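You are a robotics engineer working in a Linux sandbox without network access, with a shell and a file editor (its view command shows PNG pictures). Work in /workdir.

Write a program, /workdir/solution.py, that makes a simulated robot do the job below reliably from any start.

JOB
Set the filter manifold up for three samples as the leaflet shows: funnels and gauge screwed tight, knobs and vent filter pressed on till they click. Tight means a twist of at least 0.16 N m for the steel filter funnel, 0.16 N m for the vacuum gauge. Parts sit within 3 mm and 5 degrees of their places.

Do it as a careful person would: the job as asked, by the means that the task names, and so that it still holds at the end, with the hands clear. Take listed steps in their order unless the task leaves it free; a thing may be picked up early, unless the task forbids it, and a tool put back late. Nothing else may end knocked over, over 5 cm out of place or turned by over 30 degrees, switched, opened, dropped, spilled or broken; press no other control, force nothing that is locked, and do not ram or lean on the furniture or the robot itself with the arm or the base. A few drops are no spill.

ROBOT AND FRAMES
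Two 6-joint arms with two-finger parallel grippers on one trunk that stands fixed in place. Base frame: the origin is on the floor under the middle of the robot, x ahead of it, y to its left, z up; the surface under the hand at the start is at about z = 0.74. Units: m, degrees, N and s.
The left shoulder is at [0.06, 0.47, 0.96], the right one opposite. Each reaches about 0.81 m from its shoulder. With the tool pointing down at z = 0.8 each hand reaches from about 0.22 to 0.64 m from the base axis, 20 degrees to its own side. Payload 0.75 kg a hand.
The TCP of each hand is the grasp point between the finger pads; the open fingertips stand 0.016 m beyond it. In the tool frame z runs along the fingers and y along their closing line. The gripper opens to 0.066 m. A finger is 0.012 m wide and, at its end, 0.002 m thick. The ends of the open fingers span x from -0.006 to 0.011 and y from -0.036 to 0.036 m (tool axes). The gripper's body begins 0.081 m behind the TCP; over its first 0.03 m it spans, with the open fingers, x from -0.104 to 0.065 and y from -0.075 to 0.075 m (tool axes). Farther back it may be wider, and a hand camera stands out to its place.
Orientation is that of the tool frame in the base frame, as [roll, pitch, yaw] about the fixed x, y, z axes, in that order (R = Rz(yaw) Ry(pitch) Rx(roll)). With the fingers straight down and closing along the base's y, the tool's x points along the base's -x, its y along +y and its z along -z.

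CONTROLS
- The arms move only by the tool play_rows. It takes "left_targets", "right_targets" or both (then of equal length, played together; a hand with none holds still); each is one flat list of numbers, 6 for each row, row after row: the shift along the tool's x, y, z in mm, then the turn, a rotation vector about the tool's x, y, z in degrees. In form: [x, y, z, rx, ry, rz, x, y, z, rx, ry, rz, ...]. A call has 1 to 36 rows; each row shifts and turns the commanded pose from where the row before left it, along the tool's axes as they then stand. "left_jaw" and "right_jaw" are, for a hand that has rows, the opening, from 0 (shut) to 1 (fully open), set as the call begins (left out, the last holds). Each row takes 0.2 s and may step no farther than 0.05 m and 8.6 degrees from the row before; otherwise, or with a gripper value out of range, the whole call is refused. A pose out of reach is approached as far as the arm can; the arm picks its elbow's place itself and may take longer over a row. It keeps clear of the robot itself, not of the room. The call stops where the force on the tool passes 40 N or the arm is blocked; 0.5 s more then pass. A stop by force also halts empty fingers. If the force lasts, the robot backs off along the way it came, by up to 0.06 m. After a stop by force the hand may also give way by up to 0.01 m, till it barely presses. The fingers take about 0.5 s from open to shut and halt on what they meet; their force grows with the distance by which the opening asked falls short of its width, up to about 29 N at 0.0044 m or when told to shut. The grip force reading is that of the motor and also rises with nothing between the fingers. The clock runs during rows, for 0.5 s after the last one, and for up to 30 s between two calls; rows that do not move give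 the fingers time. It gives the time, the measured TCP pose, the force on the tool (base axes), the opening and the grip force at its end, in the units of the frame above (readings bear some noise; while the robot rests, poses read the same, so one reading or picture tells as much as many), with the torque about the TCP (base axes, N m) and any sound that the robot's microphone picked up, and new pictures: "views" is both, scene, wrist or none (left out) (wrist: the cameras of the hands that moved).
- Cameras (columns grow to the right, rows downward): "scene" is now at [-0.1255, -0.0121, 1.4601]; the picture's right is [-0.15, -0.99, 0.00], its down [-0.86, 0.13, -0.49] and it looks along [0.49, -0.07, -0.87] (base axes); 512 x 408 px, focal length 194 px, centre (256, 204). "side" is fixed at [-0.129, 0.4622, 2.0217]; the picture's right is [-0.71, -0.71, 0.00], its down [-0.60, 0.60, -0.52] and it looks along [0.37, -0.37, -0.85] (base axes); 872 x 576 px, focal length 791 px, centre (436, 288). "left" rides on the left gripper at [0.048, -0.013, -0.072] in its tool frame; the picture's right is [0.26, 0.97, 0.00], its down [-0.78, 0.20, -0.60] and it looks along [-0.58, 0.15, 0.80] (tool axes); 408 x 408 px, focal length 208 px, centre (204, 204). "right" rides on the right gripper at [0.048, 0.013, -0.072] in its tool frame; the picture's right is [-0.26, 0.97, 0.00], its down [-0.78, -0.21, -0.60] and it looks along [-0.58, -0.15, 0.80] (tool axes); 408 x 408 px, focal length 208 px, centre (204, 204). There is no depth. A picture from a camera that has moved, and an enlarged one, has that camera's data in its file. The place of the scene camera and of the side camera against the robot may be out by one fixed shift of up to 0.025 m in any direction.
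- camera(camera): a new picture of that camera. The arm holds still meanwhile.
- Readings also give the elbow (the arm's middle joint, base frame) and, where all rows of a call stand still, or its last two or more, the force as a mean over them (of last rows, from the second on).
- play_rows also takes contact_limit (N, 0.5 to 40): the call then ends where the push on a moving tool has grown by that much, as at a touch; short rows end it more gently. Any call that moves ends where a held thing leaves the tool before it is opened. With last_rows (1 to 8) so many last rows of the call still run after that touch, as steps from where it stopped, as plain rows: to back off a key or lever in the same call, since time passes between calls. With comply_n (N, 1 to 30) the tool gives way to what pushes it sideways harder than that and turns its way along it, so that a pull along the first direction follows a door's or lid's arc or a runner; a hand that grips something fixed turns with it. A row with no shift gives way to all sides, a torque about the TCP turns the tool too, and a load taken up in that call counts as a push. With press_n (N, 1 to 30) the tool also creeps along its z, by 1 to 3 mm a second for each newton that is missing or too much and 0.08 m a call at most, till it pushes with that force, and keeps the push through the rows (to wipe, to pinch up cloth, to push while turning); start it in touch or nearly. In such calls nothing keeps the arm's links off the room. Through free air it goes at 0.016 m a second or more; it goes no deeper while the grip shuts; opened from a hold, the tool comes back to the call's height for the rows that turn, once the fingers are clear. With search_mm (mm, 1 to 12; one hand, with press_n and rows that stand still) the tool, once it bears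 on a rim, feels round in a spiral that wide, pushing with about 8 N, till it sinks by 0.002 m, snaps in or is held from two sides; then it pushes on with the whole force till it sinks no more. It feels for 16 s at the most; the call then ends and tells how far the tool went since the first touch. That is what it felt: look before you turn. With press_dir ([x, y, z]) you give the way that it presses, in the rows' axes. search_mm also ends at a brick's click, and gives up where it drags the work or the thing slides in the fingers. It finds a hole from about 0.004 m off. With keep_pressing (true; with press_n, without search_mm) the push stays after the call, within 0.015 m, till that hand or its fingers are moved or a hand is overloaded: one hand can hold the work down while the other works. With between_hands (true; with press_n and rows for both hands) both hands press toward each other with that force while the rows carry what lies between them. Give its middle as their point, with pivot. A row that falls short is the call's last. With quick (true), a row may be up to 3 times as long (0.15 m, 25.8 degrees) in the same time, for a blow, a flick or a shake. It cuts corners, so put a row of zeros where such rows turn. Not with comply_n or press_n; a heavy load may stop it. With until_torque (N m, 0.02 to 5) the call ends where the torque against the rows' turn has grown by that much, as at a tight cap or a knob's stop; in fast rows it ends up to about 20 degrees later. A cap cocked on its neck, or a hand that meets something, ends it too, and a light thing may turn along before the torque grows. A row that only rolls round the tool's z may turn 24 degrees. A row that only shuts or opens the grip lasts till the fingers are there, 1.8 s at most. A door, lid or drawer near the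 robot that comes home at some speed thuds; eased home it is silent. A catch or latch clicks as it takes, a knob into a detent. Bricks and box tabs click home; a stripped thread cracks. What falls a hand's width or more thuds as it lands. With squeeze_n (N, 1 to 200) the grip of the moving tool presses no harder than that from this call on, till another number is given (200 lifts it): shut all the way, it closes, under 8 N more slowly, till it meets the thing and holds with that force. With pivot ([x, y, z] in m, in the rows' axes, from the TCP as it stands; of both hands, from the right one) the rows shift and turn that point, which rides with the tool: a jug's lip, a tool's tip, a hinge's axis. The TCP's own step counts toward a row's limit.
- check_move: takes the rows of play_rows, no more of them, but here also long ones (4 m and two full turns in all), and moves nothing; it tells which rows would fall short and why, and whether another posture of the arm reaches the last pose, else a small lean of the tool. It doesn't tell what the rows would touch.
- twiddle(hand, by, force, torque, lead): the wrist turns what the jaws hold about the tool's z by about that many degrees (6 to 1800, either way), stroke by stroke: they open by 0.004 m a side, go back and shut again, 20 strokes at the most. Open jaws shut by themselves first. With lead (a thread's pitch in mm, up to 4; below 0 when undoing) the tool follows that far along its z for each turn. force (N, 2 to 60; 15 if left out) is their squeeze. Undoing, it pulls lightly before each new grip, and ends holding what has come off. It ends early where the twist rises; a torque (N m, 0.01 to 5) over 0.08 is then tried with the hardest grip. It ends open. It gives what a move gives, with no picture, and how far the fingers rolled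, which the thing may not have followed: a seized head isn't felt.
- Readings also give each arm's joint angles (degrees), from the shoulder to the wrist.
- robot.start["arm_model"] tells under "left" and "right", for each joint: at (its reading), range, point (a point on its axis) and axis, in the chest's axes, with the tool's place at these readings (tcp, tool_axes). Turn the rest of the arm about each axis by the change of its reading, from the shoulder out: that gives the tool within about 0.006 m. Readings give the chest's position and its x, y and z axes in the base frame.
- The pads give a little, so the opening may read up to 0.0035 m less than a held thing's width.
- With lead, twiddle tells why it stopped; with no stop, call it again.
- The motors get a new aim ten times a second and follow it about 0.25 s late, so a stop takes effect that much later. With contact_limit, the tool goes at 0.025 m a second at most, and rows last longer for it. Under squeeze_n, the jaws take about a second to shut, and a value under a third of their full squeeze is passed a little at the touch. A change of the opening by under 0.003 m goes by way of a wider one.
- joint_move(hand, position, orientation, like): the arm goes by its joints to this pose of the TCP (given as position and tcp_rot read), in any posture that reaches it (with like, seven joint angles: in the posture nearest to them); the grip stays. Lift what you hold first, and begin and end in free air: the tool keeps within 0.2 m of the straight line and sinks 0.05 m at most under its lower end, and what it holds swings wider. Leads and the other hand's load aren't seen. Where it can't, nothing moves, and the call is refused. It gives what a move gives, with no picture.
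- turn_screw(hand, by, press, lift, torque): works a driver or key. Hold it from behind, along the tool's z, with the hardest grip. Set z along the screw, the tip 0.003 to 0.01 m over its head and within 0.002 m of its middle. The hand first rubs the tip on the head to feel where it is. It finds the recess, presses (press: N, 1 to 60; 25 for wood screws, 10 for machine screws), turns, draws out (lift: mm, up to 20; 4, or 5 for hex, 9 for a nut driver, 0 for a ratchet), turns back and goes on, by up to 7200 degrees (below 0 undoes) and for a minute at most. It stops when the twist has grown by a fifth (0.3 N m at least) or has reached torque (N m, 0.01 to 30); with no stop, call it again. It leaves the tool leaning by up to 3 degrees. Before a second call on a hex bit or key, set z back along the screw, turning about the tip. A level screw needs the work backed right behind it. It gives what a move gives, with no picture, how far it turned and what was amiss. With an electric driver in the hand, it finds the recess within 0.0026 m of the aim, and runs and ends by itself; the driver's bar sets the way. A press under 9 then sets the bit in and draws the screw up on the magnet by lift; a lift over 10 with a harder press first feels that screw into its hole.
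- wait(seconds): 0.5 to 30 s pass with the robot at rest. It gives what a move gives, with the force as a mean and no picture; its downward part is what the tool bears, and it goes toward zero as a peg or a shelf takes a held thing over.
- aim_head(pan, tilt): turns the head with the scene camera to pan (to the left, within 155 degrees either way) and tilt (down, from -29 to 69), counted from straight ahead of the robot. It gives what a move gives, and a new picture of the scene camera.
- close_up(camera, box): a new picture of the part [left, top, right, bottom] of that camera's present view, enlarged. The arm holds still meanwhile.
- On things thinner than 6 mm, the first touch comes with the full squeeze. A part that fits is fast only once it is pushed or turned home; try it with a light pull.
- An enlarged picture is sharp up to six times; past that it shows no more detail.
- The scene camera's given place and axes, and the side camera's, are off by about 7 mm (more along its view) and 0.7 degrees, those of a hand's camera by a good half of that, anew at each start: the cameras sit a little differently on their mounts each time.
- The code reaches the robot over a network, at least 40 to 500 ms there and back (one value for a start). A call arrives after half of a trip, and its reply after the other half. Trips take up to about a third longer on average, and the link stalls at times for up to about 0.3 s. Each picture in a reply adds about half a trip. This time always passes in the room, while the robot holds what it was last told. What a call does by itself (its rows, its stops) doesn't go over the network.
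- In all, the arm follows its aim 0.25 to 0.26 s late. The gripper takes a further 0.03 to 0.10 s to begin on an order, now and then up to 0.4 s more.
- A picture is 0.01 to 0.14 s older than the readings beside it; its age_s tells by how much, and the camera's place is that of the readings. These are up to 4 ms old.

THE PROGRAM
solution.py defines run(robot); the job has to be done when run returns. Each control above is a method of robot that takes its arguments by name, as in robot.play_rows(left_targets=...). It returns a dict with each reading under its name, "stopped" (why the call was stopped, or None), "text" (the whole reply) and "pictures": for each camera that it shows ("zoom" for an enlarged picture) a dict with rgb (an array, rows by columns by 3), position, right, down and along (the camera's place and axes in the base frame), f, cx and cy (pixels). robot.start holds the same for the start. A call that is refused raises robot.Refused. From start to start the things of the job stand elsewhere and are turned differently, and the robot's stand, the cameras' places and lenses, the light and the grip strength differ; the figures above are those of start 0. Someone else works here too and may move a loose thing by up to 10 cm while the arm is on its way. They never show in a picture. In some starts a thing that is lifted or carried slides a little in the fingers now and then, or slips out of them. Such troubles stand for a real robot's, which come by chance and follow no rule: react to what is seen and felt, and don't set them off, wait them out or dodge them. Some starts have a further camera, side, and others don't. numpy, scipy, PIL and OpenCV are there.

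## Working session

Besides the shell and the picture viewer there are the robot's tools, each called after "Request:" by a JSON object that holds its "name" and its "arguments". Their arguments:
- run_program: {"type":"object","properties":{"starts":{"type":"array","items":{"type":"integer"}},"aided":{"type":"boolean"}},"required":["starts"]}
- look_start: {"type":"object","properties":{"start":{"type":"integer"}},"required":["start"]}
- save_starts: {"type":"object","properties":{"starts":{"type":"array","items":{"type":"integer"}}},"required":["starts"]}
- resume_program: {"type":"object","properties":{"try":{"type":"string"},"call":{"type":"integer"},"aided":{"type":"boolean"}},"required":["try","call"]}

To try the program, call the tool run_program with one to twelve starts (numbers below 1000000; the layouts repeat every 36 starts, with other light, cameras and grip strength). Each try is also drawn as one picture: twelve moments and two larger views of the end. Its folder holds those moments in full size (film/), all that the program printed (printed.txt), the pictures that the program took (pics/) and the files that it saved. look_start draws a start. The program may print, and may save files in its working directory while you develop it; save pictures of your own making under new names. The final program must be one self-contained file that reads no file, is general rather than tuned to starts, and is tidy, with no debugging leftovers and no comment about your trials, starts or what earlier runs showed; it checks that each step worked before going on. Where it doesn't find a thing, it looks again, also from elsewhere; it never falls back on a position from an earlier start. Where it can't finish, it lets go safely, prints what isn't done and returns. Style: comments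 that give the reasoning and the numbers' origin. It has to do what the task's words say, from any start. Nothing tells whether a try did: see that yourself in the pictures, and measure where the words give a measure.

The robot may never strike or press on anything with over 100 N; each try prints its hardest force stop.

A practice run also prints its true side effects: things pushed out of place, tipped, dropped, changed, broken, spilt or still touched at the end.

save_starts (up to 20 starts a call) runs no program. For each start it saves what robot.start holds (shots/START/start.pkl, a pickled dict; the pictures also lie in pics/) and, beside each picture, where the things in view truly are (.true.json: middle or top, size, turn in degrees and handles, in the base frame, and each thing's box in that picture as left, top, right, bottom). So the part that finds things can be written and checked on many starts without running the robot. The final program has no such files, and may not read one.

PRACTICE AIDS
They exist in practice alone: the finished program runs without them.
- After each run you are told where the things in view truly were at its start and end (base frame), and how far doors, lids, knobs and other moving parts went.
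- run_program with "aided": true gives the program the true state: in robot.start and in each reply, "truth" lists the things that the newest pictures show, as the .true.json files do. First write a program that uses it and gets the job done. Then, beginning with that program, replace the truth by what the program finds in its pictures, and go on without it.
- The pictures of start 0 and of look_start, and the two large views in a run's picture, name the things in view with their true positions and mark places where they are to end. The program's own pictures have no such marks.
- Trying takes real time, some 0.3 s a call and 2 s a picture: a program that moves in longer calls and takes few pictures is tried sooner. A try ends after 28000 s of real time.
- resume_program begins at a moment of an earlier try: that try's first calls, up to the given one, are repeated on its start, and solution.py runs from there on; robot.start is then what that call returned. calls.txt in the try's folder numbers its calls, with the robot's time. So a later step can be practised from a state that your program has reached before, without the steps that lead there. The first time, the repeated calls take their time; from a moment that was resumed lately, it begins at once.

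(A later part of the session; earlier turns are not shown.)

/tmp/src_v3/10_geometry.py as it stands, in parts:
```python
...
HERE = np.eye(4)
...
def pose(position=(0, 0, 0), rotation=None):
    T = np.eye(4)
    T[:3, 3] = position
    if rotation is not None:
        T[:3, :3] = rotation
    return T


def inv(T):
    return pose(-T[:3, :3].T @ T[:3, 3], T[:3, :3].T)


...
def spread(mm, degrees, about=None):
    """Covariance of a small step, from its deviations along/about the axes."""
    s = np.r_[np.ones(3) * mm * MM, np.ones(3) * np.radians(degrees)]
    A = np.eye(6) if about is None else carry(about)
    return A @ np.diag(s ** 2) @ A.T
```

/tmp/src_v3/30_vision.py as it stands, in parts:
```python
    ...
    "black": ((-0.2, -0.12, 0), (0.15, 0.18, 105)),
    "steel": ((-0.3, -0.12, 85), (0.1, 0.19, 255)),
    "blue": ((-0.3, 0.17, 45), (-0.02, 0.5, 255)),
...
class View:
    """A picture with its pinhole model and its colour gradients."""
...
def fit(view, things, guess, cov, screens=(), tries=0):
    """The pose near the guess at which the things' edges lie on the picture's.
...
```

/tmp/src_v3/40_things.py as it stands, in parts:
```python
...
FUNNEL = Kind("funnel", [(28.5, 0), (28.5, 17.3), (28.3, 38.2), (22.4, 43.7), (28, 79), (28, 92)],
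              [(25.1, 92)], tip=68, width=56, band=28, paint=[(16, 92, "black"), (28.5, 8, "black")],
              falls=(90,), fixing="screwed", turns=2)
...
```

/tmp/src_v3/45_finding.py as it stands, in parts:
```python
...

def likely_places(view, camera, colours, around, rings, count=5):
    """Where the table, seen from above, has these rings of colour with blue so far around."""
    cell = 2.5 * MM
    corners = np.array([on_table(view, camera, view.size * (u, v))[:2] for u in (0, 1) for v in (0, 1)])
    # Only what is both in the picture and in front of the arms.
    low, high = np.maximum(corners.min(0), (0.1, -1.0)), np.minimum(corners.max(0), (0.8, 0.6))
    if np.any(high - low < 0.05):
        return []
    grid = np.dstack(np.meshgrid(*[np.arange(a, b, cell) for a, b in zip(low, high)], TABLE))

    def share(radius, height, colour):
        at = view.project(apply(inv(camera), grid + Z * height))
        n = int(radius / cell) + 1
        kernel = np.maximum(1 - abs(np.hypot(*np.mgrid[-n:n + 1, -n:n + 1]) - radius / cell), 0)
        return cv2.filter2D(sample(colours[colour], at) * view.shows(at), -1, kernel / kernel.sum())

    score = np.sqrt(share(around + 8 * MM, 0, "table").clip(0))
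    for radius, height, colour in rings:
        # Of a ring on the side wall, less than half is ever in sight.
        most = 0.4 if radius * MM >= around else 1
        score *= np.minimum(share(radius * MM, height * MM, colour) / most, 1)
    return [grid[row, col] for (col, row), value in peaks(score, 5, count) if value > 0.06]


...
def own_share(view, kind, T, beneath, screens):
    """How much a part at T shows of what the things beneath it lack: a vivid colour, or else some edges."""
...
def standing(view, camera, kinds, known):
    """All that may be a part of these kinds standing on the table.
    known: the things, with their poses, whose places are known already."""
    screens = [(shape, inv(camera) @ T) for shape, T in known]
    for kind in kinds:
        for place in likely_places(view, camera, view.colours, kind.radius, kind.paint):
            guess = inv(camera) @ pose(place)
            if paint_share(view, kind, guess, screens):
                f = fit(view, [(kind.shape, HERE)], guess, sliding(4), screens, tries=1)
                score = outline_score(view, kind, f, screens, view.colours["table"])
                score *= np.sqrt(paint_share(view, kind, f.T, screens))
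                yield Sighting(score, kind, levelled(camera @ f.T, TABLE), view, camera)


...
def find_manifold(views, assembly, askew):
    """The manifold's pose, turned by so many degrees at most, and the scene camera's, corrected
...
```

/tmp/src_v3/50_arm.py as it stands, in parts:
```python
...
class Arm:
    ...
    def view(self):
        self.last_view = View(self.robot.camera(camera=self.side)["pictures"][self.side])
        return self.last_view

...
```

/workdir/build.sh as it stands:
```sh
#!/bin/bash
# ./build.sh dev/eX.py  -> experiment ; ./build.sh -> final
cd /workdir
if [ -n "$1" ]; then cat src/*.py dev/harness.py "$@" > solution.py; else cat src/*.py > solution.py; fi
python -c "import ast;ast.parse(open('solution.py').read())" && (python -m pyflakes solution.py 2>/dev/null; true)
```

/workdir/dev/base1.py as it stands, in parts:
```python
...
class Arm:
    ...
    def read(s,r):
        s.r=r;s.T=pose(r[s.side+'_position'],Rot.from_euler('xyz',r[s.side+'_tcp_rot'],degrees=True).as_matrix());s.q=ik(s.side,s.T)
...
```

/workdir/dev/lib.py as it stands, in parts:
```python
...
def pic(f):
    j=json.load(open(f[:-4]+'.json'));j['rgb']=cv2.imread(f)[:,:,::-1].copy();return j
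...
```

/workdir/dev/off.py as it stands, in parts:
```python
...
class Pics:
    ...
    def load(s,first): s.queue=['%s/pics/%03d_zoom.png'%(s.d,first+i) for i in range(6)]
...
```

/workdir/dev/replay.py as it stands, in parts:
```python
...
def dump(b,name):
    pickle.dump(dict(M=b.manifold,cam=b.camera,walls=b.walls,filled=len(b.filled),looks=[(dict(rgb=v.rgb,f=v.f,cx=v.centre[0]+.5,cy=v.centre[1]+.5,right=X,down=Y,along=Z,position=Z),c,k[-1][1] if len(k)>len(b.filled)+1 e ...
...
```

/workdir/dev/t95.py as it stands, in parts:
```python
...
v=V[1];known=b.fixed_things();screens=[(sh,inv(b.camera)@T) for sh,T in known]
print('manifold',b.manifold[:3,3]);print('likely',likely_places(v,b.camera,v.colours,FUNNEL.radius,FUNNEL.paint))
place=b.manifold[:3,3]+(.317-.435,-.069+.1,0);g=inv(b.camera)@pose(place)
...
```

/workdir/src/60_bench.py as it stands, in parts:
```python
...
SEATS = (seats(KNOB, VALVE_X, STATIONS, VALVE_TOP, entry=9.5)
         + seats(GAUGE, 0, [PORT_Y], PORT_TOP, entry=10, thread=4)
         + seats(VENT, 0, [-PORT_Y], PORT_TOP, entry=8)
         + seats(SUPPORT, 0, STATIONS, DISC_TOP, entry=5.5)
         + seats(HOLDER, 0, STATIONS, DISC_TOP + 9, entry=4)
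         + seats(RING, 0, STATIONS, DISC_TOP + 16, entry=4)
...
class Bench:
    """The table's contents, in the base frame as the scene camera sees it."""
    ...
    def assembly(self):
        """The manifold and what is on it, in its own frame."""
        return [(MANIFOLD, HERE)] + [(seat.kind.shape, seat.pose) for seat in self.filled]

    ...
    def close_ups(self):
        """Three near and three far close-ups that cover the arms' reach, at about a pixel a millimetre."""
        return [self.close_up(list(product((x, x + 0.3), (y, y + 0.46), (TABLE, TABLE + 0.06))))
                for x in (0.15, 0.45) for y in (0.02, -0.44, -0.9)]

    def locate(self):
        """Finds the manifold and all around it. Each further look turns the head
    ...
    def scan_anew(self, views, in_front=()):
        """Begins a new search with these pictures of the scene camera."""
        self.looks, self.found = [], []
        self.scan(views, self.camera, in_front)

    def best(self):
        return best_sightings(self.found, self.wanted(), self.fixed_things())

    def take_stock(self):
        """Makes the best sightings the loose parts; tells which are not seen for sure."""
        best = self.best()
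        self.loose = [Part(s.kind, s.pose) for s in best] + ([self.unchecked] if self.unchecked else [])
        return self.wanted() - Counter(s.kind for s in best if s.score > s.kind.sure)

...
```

```bash
cd /workdir; python - <<'E'
p='src/30_vision.py';s=open(p).read()
s=s.replace('''    "steel": (''','''    "dark": ((-0.2, -0.12, 0), (0.15, 0.26, 105)),  # a funnel's inside mirrors the table
    "steel": (''')
open(p,'w').write(s)
p='src/40_things.py';s=open(p).read()
s=s.replace('paint=[(16, 92, "black"), (28.5, 8, "black")]','paint=[(16, 92, "dark"), (28.5, 8, "black")]')
open(p,'w').write(s)
p='src/45_finding.py';s=open(p).read()
s=s.replace("around, rings, count=5):","around, rings, count):")
s=s.replace('''        for place in likely_places(view, camera, view.colours, kind.radius, kind.paint):
''','''        # Each of three like parts, fitted or not, can make up to five places look likely.
        for place in likely_places(view, camera, view.colours, kind.radius, kind.paint, count=15):
''')
open(p,'w').write(s)
E
cd dev; sed -n 1,25p lib.py; cat > t96.py <<'E'
# all scene searches of the unaided runs: accepted parts and best other sighting per kind
from lib import *
def one(d):
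    fs=sorted(glob.glob(d+'/pics/*.png'),key=lambda f:int(os.path.basename(f).split('_')[0]))
    z=[f for f in fs if 'zoom' in f]
    class R:
        aim_head=lambda **k:dict(pictures=dict(scene=pic(d+'/pics/003_scene.png')))
        close_up=lambda **k:dict(pictures=dict(zoom=pic(z.pop(0))))
    b=Bench(R);t=time.process_time();b.locate();out=[]
    def note(k):
        B=b.best();rest={}
        for s in b.found:
            if not any(t.kind is s.kind and norm(t.pose[:2,3]-s.pose[:2,3])<.03 for t in B) and s.score>rest.get(s.kind.name,(0,))[0]: rest[s.kind.name]=(s.score,s.pose[:2,3])
        out.append((d[-4:],k,len(b.filled),[(s.kind.name,s.score,s.pose[:2,3]) for s in B],rest,[k.name for k in b.take_stock().elements()]))
    note(0)
    for k in range(1,4):
        if len(z)<6: break
        V=b.close_ups();g=inv(b.camera)@b.manifold;n=0
        for i,s in enumerate(SEATS):
            b.filled=list(SEATS[:i]);beneath=[(sh,g@T) for sh,T in b.assembly()]
            F=[(fit(v,[(s.kind.shape,HERE)],g@s.pose,spread(1,1)),v) for v in V];f,v=max(F,key=lambda x:x[0].count)
            if f.share>.5 and own_share(v,s.kind,f.T,beneath,[])>.4: n=i+1
        b.filled=list(SEATS[:n]);b.scan_anew(V);note(k)
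    return out
if __name__=='__main__':
    D=sorted(glob.glob('/workdir/runs/04[23]_*'))+sorted(glob.glob('/workdir/runs/036_*'));R=[]
    for d in D:
        R+=one(d);pickle.dump(R,open(sys.argv[1],'wb'))
E
(SRC=/tmp/src_v3 timeout 570 python t96.py /tmp/o.pkl > /tmp/o.txt 2>&1 &); time timeout 570 python t96.py /tmp/n.pkl; cat /tmp/o.txt
```

```text
import os
os.environ['OMP_NUM_THREADS']=os.environ['OPENBLAS_NUM_THREADS']='1'
import glob,pickle,sys,os,time,json
for _f in sorted(glob.glob(os.environ.get('SRC','/workdir/src')+'/[0-8]*.py')): exec(compile(open(_f).read(),_f,'exec'))
sys.path.insert(0,'/workdir/dev')
from mont import mont
np.set_printoptions(precision=4,suppress=True,linewidth=200)
def draw(view,items,sc=2,im=None):
    """items: (things,T,screens)"""
    if im is None: im=cv2.resize(view.rgb[:,:,::-1],None,fx=sc,fy=sc,interpolation=cv2.INTER_CUBIC)
    for things,T,screens in items:
        p,w=outline(view,things,T,screens)
        if not len(p): continue
        at,n=view.trace(T,p,w);m=view.edge_offsets(at,n,2)
        for a,k in zip(at,m):
            cv2.circle(im,tuple(np.rint(((a+.5)*sc-.5)*16).astype(int)),10,(0,255,0) if abs(k)<.8 else (255,0,255),-1,cv2.LINE_8,4)
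    return im
I=np.eye(4)

def tcp(r,side): return pose(r[side+'_position'],Rotation.from_euler('xyz',r[side+'_tcp_rot'],degrees=True).as_matrix())
U=np.array([1e3,1e3,1e3,57.3,57.3,57.3])
def pics(d,LOG):
    fs=[f for f in sorted(glob.glob(d+'/pics/*.png'),key=lambda f:int(os.path.basename(f).split('_')[0])) if not os.path.basename(f).startswith('000')]
    ns=[i+1 for i,(n,kw,r) in enumerate(LOG) if n in('camera','close_up','aim_head')]
    if len(fs)!=len(ns): print('pics',len(fs),len(ns))
Traceback (most recent call last):
  File "/workdir/dev/t96.py", line 28, in <module>
    R+=one(d);pickle.dump(R,open(sys.argv[1],'wb'))
       ~~~^^^
  File "/workdir/dev/t96.py", line 9, in one
    b=Bench(R);t=time.process_time();b.locate();out=[]
                                     ~~~~~~~~^^
  File "/tmp/src_v3/60_bench.py", line 92, in locate
    self.overview = View(self.robot.aim_head(pan=pan, tilt=tilt)["pictures"]["scene"])
                         ~~~~~~~~~~~~~~~~~~~^^^^^^^^^^^^^^^^^^^^
  File "/workdir/dev/t96.py", line 7, in <lambda>
    aim_head=lambda **k:dict(pictures=dict(scene=pic(d+'/pics/003_scene.png')))
                                                 ~~~^^^^^^^^^^^^^^^^^^^^^^^^^
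  File "/workdir/dev/lib.py", line 28, in pic
    j=json.load(open(f[:-4]+'.json'));j['rgb']=cv2.imread(f)[:,:,::-1].copy();return j
                ~~~~^^^^^^^^^^^^^^^^
FileNotFoundError: [Errno 2] No such file or directory: '/workdir/runs/042_start2019/pics/003_scene.json'Traceback (most recent call last):
  File "/workdir/dev/t96.py", line 28, in <module>
    R+=one(d);pickle.dump(R,open(sys.argv[1],'wb'))
       ~~~^^^
  File "/workdir/dev/t96.py", line 9, in one
    b=Bench(R);t=time.process_time();b.locate();out=[]
                                     ~~~~~~~~^^
  File "/workdir/src/60_bench.py", line 92, in locate
    self.overview = View(self.robot.aim_head(pan=pan, tilt=tilt)["pictures"]["scene"])
                         ~~~~~~~~~~~~~~~~~~~^^^^^^^^^^^^^^^^^^^^
  File "/workdir/dev/t96.py", line 7, in <lambda>
    aim_head=lambda **k:dict(pictures=dict(scene=pic(d+'/pics/003_scene.png')))
                                                 ~~~^^^^^^^^^^^^^^^^^^^^^^^^^
  File "/workdir/dev/lib.py", line 28, in pic
    j=json.load(open(f[:-4]+'.json'));j['rgb']=cv2.imread(f)[:,:,::-1].copy();return j
                ~~~~^^^^^^^^^^^^^^^^
FileNotFoundError: [Errno 2] No such file or directory: '/workdir/runs/042_start2019/pics/003_scene.json'

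real	3m27.531s
user	3m21.561s
sys	0m2.945s
```

```bash
cd /workdir/dev; cat > t97.py <<'E'
import pickle,numpy as np
O,N=[{r[:2]:r for r in pickle.load(open(f,'rb'))} for f in('/tmp/o.pkl','/tmp/n.pkl')];K=[k for k in N if k in O];print(len(O),len(N))
for k in K:
    o,n=O[k],N[k]
    for a,b,t in((o,n,'lost'),(n,o,'new')):
        for nm,s,p in a[3]:
            if not any(nm==m and np.linalg.norm(p-q)<.004 for m,_,q in b[3]): print(k,o[2],t,nm,round(s,2),p.round(3))
    if o[5]!=n[5]: print(k,'unsure',o[5],n[5])
for nm in sorted({x[0] for k in K for x in N[k][3]}):
    print(nm)
    for R in(O,N): print('   lowest accepted',np.sort([s for k in K for m,s,_ in R[k][3] if m==nm])[:8].round(2),'highest other',np.sort([R[k][4].get(nm,(0,))[0] for k in K])[::-1][:6].round(2))
E
python t97.py
```

```text
13 13
filter support
   lowest accepted [0.63 0.65 0.67 0.68 0.68 0.68 0.69 0.69] highest other [0.26 0.24 0.23 0.22 0.22 0.21]
   lowest accepted [0.63 0.65 0.67 0.68 0.68 0.68 0.69 0.69] highest other [0.26 0.24 0.23 0.22 0.22 0.22]
funnel
   lowest accepted [0.5  0.51 0.53 0.6  0.6  0.6  0.61 0.62] highest other [0.1  0.1  0.09 0.09 0.09 0.09]
   lowest accepted [0.5  0.51 0.6  0.6  0.6  0.61 0.61 0.62] highest other [0.16 0.15 0.15 0.13 0.12 0.11]
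funnel lid
   lowest accepted [0.48 0.5  0.5  0.52 0.56 0.57 0.57 0.57] highest other [0.25 0.25 0.25 0.25 0.16 0.16]
   lowest accepted [0.48 0.5  0.5  0.52 0.56 0.57 0.57 0.57] highest other [0.33 0.31 0.25 0.25 0.16 0.16]
membrane holder
   lowest accepted [0.61 0.62 0.65 0.67 0.67 0.68 0.69 0.72] highest other [0 0 0 0 0 0]
   lowest accepted [0.61 0.62 0.65 0.67 0.67 0.68 0.69 0.72] highest other [0 0 0 0 0 0]
seal ring
   lowest accepted [0.89 0.89 0.9  0.92 0.93 0.93 0.94 0.94] highest other [0.07 0.07 0.06 0.04 0.03 0.  ]
   lowest accepted [0.89 0.89 0.9  0.92 0.93 0.93 0.94 0.94] highest other [0.07 0.07 0.06 0.04 0.03 0.  ]
vacuum gauge
   lowest accepted [0.55 0.59 0.59 0.61 0.61 0.62 0.62 0.65] highest other [0.13 0.12 0.11 0.09 0.09 0.07]
   lowest accepted [0.55 0.59 0.59 0.61 0.61 0.62 0.62 0.65] highest other [0.32 0.31 0.31 0.22 0.2  0.13]
valve knob
   lowest accepted [0.32 0.49 0.83 0.85 0.87 0.87 0.87 0.88] highest other [0.26 0.2  0.2  0.1  0.1  0.1 ]
   lowest accepted [0.32 0.49 0.83 0.85 0.87 0.87 0.87 0.88] highest other [0.26 0.2  0.2  0.1  0.1  0.1 ]
vent filter
   lowest accepted [0.65 0.66 0.66 0.67 0.67 0.69 0.71 0.71] highest other [0.56 0.56 0.56 0.44 0.42 0.41]
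   lowest accepted [0.65 0.66 0.66 0.67 0.67 0.69 0.71 0.71] highest other [0.56 0.56 0.56 0.44 0.42 0.41]
```

```bash
cd /workdir; python - <<'E'
p='src/45_finding.py';s=open(p).read()
s=s.replace('''        # Each of three like parts, fitted or not, can make up to five places look likely.
        for place in likely_places(view, camera, view.colours, kind.radius, kind.paint, count=15):
''','''        # Five places leave two to spare for three parts. Each like part on the manifold can fake five more.
        count = 5 + 5 * sum(shape is kind.shape for shape, _ in known)
        for place in likely_places(view, camera, view.colours, kind.radius, kind.paint, count):
''')
open(p,'w').write(s)
E
cd dev; sed -i 's/FUNNEL.radius,FUNNEL.paint))/FUNNEL.radius,FUNNEL.paint,5))/' t95.py; timeout 100 python t95.py | head -8 | cut -c1-220; cat > t98.py <<'E'
from lib import *
def one(d):
    fs=sorted(glob.glob(d+'/pics/*.png'),key=lambda f:int(os.path.basename(f).split('_')[0]))
    V=[View(pic(f)) for f in fs if 'zoom' in f][:6];b=Bench(None);b.manifold,b.camera=find_manifold(V,b.assembly(),12);b.wanted=lambda:Counter({FUNNEL:3});out=[]
    for c in ('black','dark'):
        FUNNEL.paint[0]=(16,92,c);b.scan_anew(V);B=b.best()
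        out.append((np.round([s.score for s in B],2),round(max([s.score for s in b.found if all(norm(t.pose[:2,3]-s.pose[:2,3])>.03 for t in B)],default=0),2)))
    print(d[-4:],*out[0],'|',*out[1],flush=True)
from multiprocessing import Pool
Pool(2).map(one,sorted(glob.glob('/workdir/runs/04[23]_*'))+sorted(glob.glob('/workdir/runs/03[456]_start1???')),1)
E
timeout 420 python t98.py
```

```text
missing []
0.6 [ 0.3071 -0.056   0.74  ]
0.59 [ 0.307  -0.0559  0.74  ]
0.17 [ 0.3682 -0.0611  0.74  ]
0.09 [0.414  0.0797 0.74  ]
manifold [ 0.4257 -0.086   0.74  ]
likely [array([ 0.31  , -0.0581,  0.74  ]), array([ 0.3675, -0.0631,  0.74  ]), array([ 0.4125, -0.0781,  0.74  ]), array([ 0.37  , -0.0181,  0.74  ]), array([0.4325, 0.0044, 0.74  ])]
0.7624113475177305 215 0.7624113475177305 0.6145833
1030 [0.66 0.66 0.61] 0.09 | [0.66 0.66 0.61] 0.1
1031 [0.67 0.67 0.65] 0.1 | [0.67 0.67 0.65] 0.15
2017 [0.73 0.73 0.66] 0.05 | [0.73 0.73 0.66] 0.15
2016 [0.66 0.63 0.5 ] 0.09 | [0.66 0.63 0.5 ] 0.11
2018 [0.72 0.67 0.6 ] 0.06 | [0.72 0.67 0.6 ] 0.07
2019 [0.7  0.67 0.6 ] 0.1 | [0.7  0.67 0.6 ] 0.14
2020 [0.66 0.65 0.51] 0.07 | [0.66 0.65 0.51] 0.09
2021 [0.71 0.69 0.65] 0.11 | [0.71 0.69 0.65] 0.12
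2022 [0.69 0.68 0.61] 0.09 | [0.69 0.68 0.61] 0.14
2023 [0.75 0.73 0.68] 0.06 | [0.75 0.73 0.68] 0.07
2024 [0.76 0.72 0.7 ] 0.17 | [0.76 0.72 0.7 ] 0.19
2025 [0.64 0.63 0.63] 0.1 | [0.64 0.63 0.63] 0.1
2026 [0.65 0.59 0.56] 0.1 | [0.65 0.58 0.55] 0.1
2027 [0.62 0.58 0.37] 0.1 | [0.62 0.58 0.35] 0.12
2028 [0.68 0.66 0.53] 0.11 | [0.68 0.66 0.53] 0.12
2029 [0.73 0.7  0.7 ] 0.1 | [0.73 0.7  0.7 ] 0.1
2030 [0.71 0.7  0.68] 0.06 | [0.71 0.7  0.68] 0.09
2031 [0.73 0.69 0.66] 0.1 | [0.73 0.69 0.66] 0.09
2032 [0.69 0.63 0.59] 0.08 | [0.69 0.63 0.59] 0.08
2033 [0.65 0.64 0.55] 0.08 | [0.65 0.63 0.55] 0.12
2034 [0.67 0.64 0.61] 0.11 | [0.67 0.64 0.61] 0.17
2035 [0.7  0.62 0.55] 0.08 | [0.7  0.62 0.55] 0.12
2036 [0.64 0.62 0.6 ] 0.05 | [0.64 0.62 0.6 ] 0.08
2037 [0.6  0.58 0.44] 0.1 | [0.6  0.58 0.44] 0.12
1032 [0.7  0.69 0.63] 0.06 | [0.7  0.69 0.63] 0.21
1033 [0.65 0.6  0.59] 0.07 | [0.65 0.6  0.59] 0.07
1034 [0.69 0.65 0.6 ] 0.09 | [0.69 0.65 0.59] 0.16
1035 [0.5  0.5  0.45] 0.07 | [0.5  0.5  0.45] 0.07
1036 [0.67 0.64 0.58] 0.08 | [0.67 0.64 0.58] 0.12
1037 [0.75 0.73 0.59] 0.06 | [0.75 0.73 0.59] 0.13
1038 [0.61 0.59 0.57] 0.05 | [0.61 0.59 0.57] 0.09
1040 [0.64 0.59 0.53] 0.07 | [0.64 0.59 0.53] 0.1
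1039 [0.68 0.67 0.62] 0.13 | [0.68 0.67 0.62] 0.13
1041 [0.72 0.69 0.66] 0.06 | [0.72 0.69 0.66] 0.07
1042 [0.61 0.6  0.5 ] 0.07 | [0.61 0.6  0.5 ] 0.09
1043 [0.61 0.61 0.45] 0.06 | [0.61 0.61 0.45] 0.11
1008 [0.75 0.68 0.58] 0.09 | [0.75 0.68 0.58] 0.16
1009 [0.71 0.63 0.62] 0.09 | [0.71 0.63 0.62] 0.12
1010 [0.78 0.72 0.64] 0.05 | [0.77 0.72 0.64] 0.07
1011 [0.66 0.58 0.53] 0.09 | [0.66 0.58 0.53] 0.11
1012 [0.66 0.64 0.49] 0.04 | [0.66 0.64 0.49] 0.05
1013 [0.73 0.68 0.62] 0.11 | [0.73 0.68 0.62] 0.08
1014 [0.73 0.63 0.6 ] 0.1 | [0.73 0.63 0.6 ] 0.13
1015 [0.71 0.7  0.67] 0.06 | [0.7  0.69 0.67] 0.06
1016 [0.69 0.69 0.67] 0.06 | [0.69 0.69 0.67] 0.06
```

```bash
cd /workdir; ./build.sh; awk 'length>110{print FILENAME": "FNR": "length}' src/*.py; diff /tmp/final_v3.py solution.py; cp solution.py /tmp/final_v4.py; rm -rf /tmp/src_v4; cp -r src /tmp/src_v4
```

```text
238a239
>     "dark": ((-0.2, -0.12, 0), (0.15, 0.26, 105)),  # a funnel's inside mirrors the table
488c489
<               [(25.1, 92)], tip=68, width=56, band=28, paint=[(16, 92, "black"), (28.5, 8, "black")],
---
>               [(25.1, 92)], tip=68, width=56, band=28, paint=[(16, 92, "dark"), (28.5, 8, "black")],
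558c559
< def likely_places(view, camera, colours, around, rings, count=5):
---
> def likely_places(view, camera, colours, around, rings, count):
625c626,628
<         for place in likely_places(view, camera, view.colours, kind.radius, kind.paint):
---
>         # Five places leave two to spare for three parts. Each like part on the manifold can fake five more.
>         count = 5 + 5 * sum(shape is kind.shape for shape, _ in known)
>         for place in likely_places(view, camera, view.colours, kind.radius, kind.paint, count):
```

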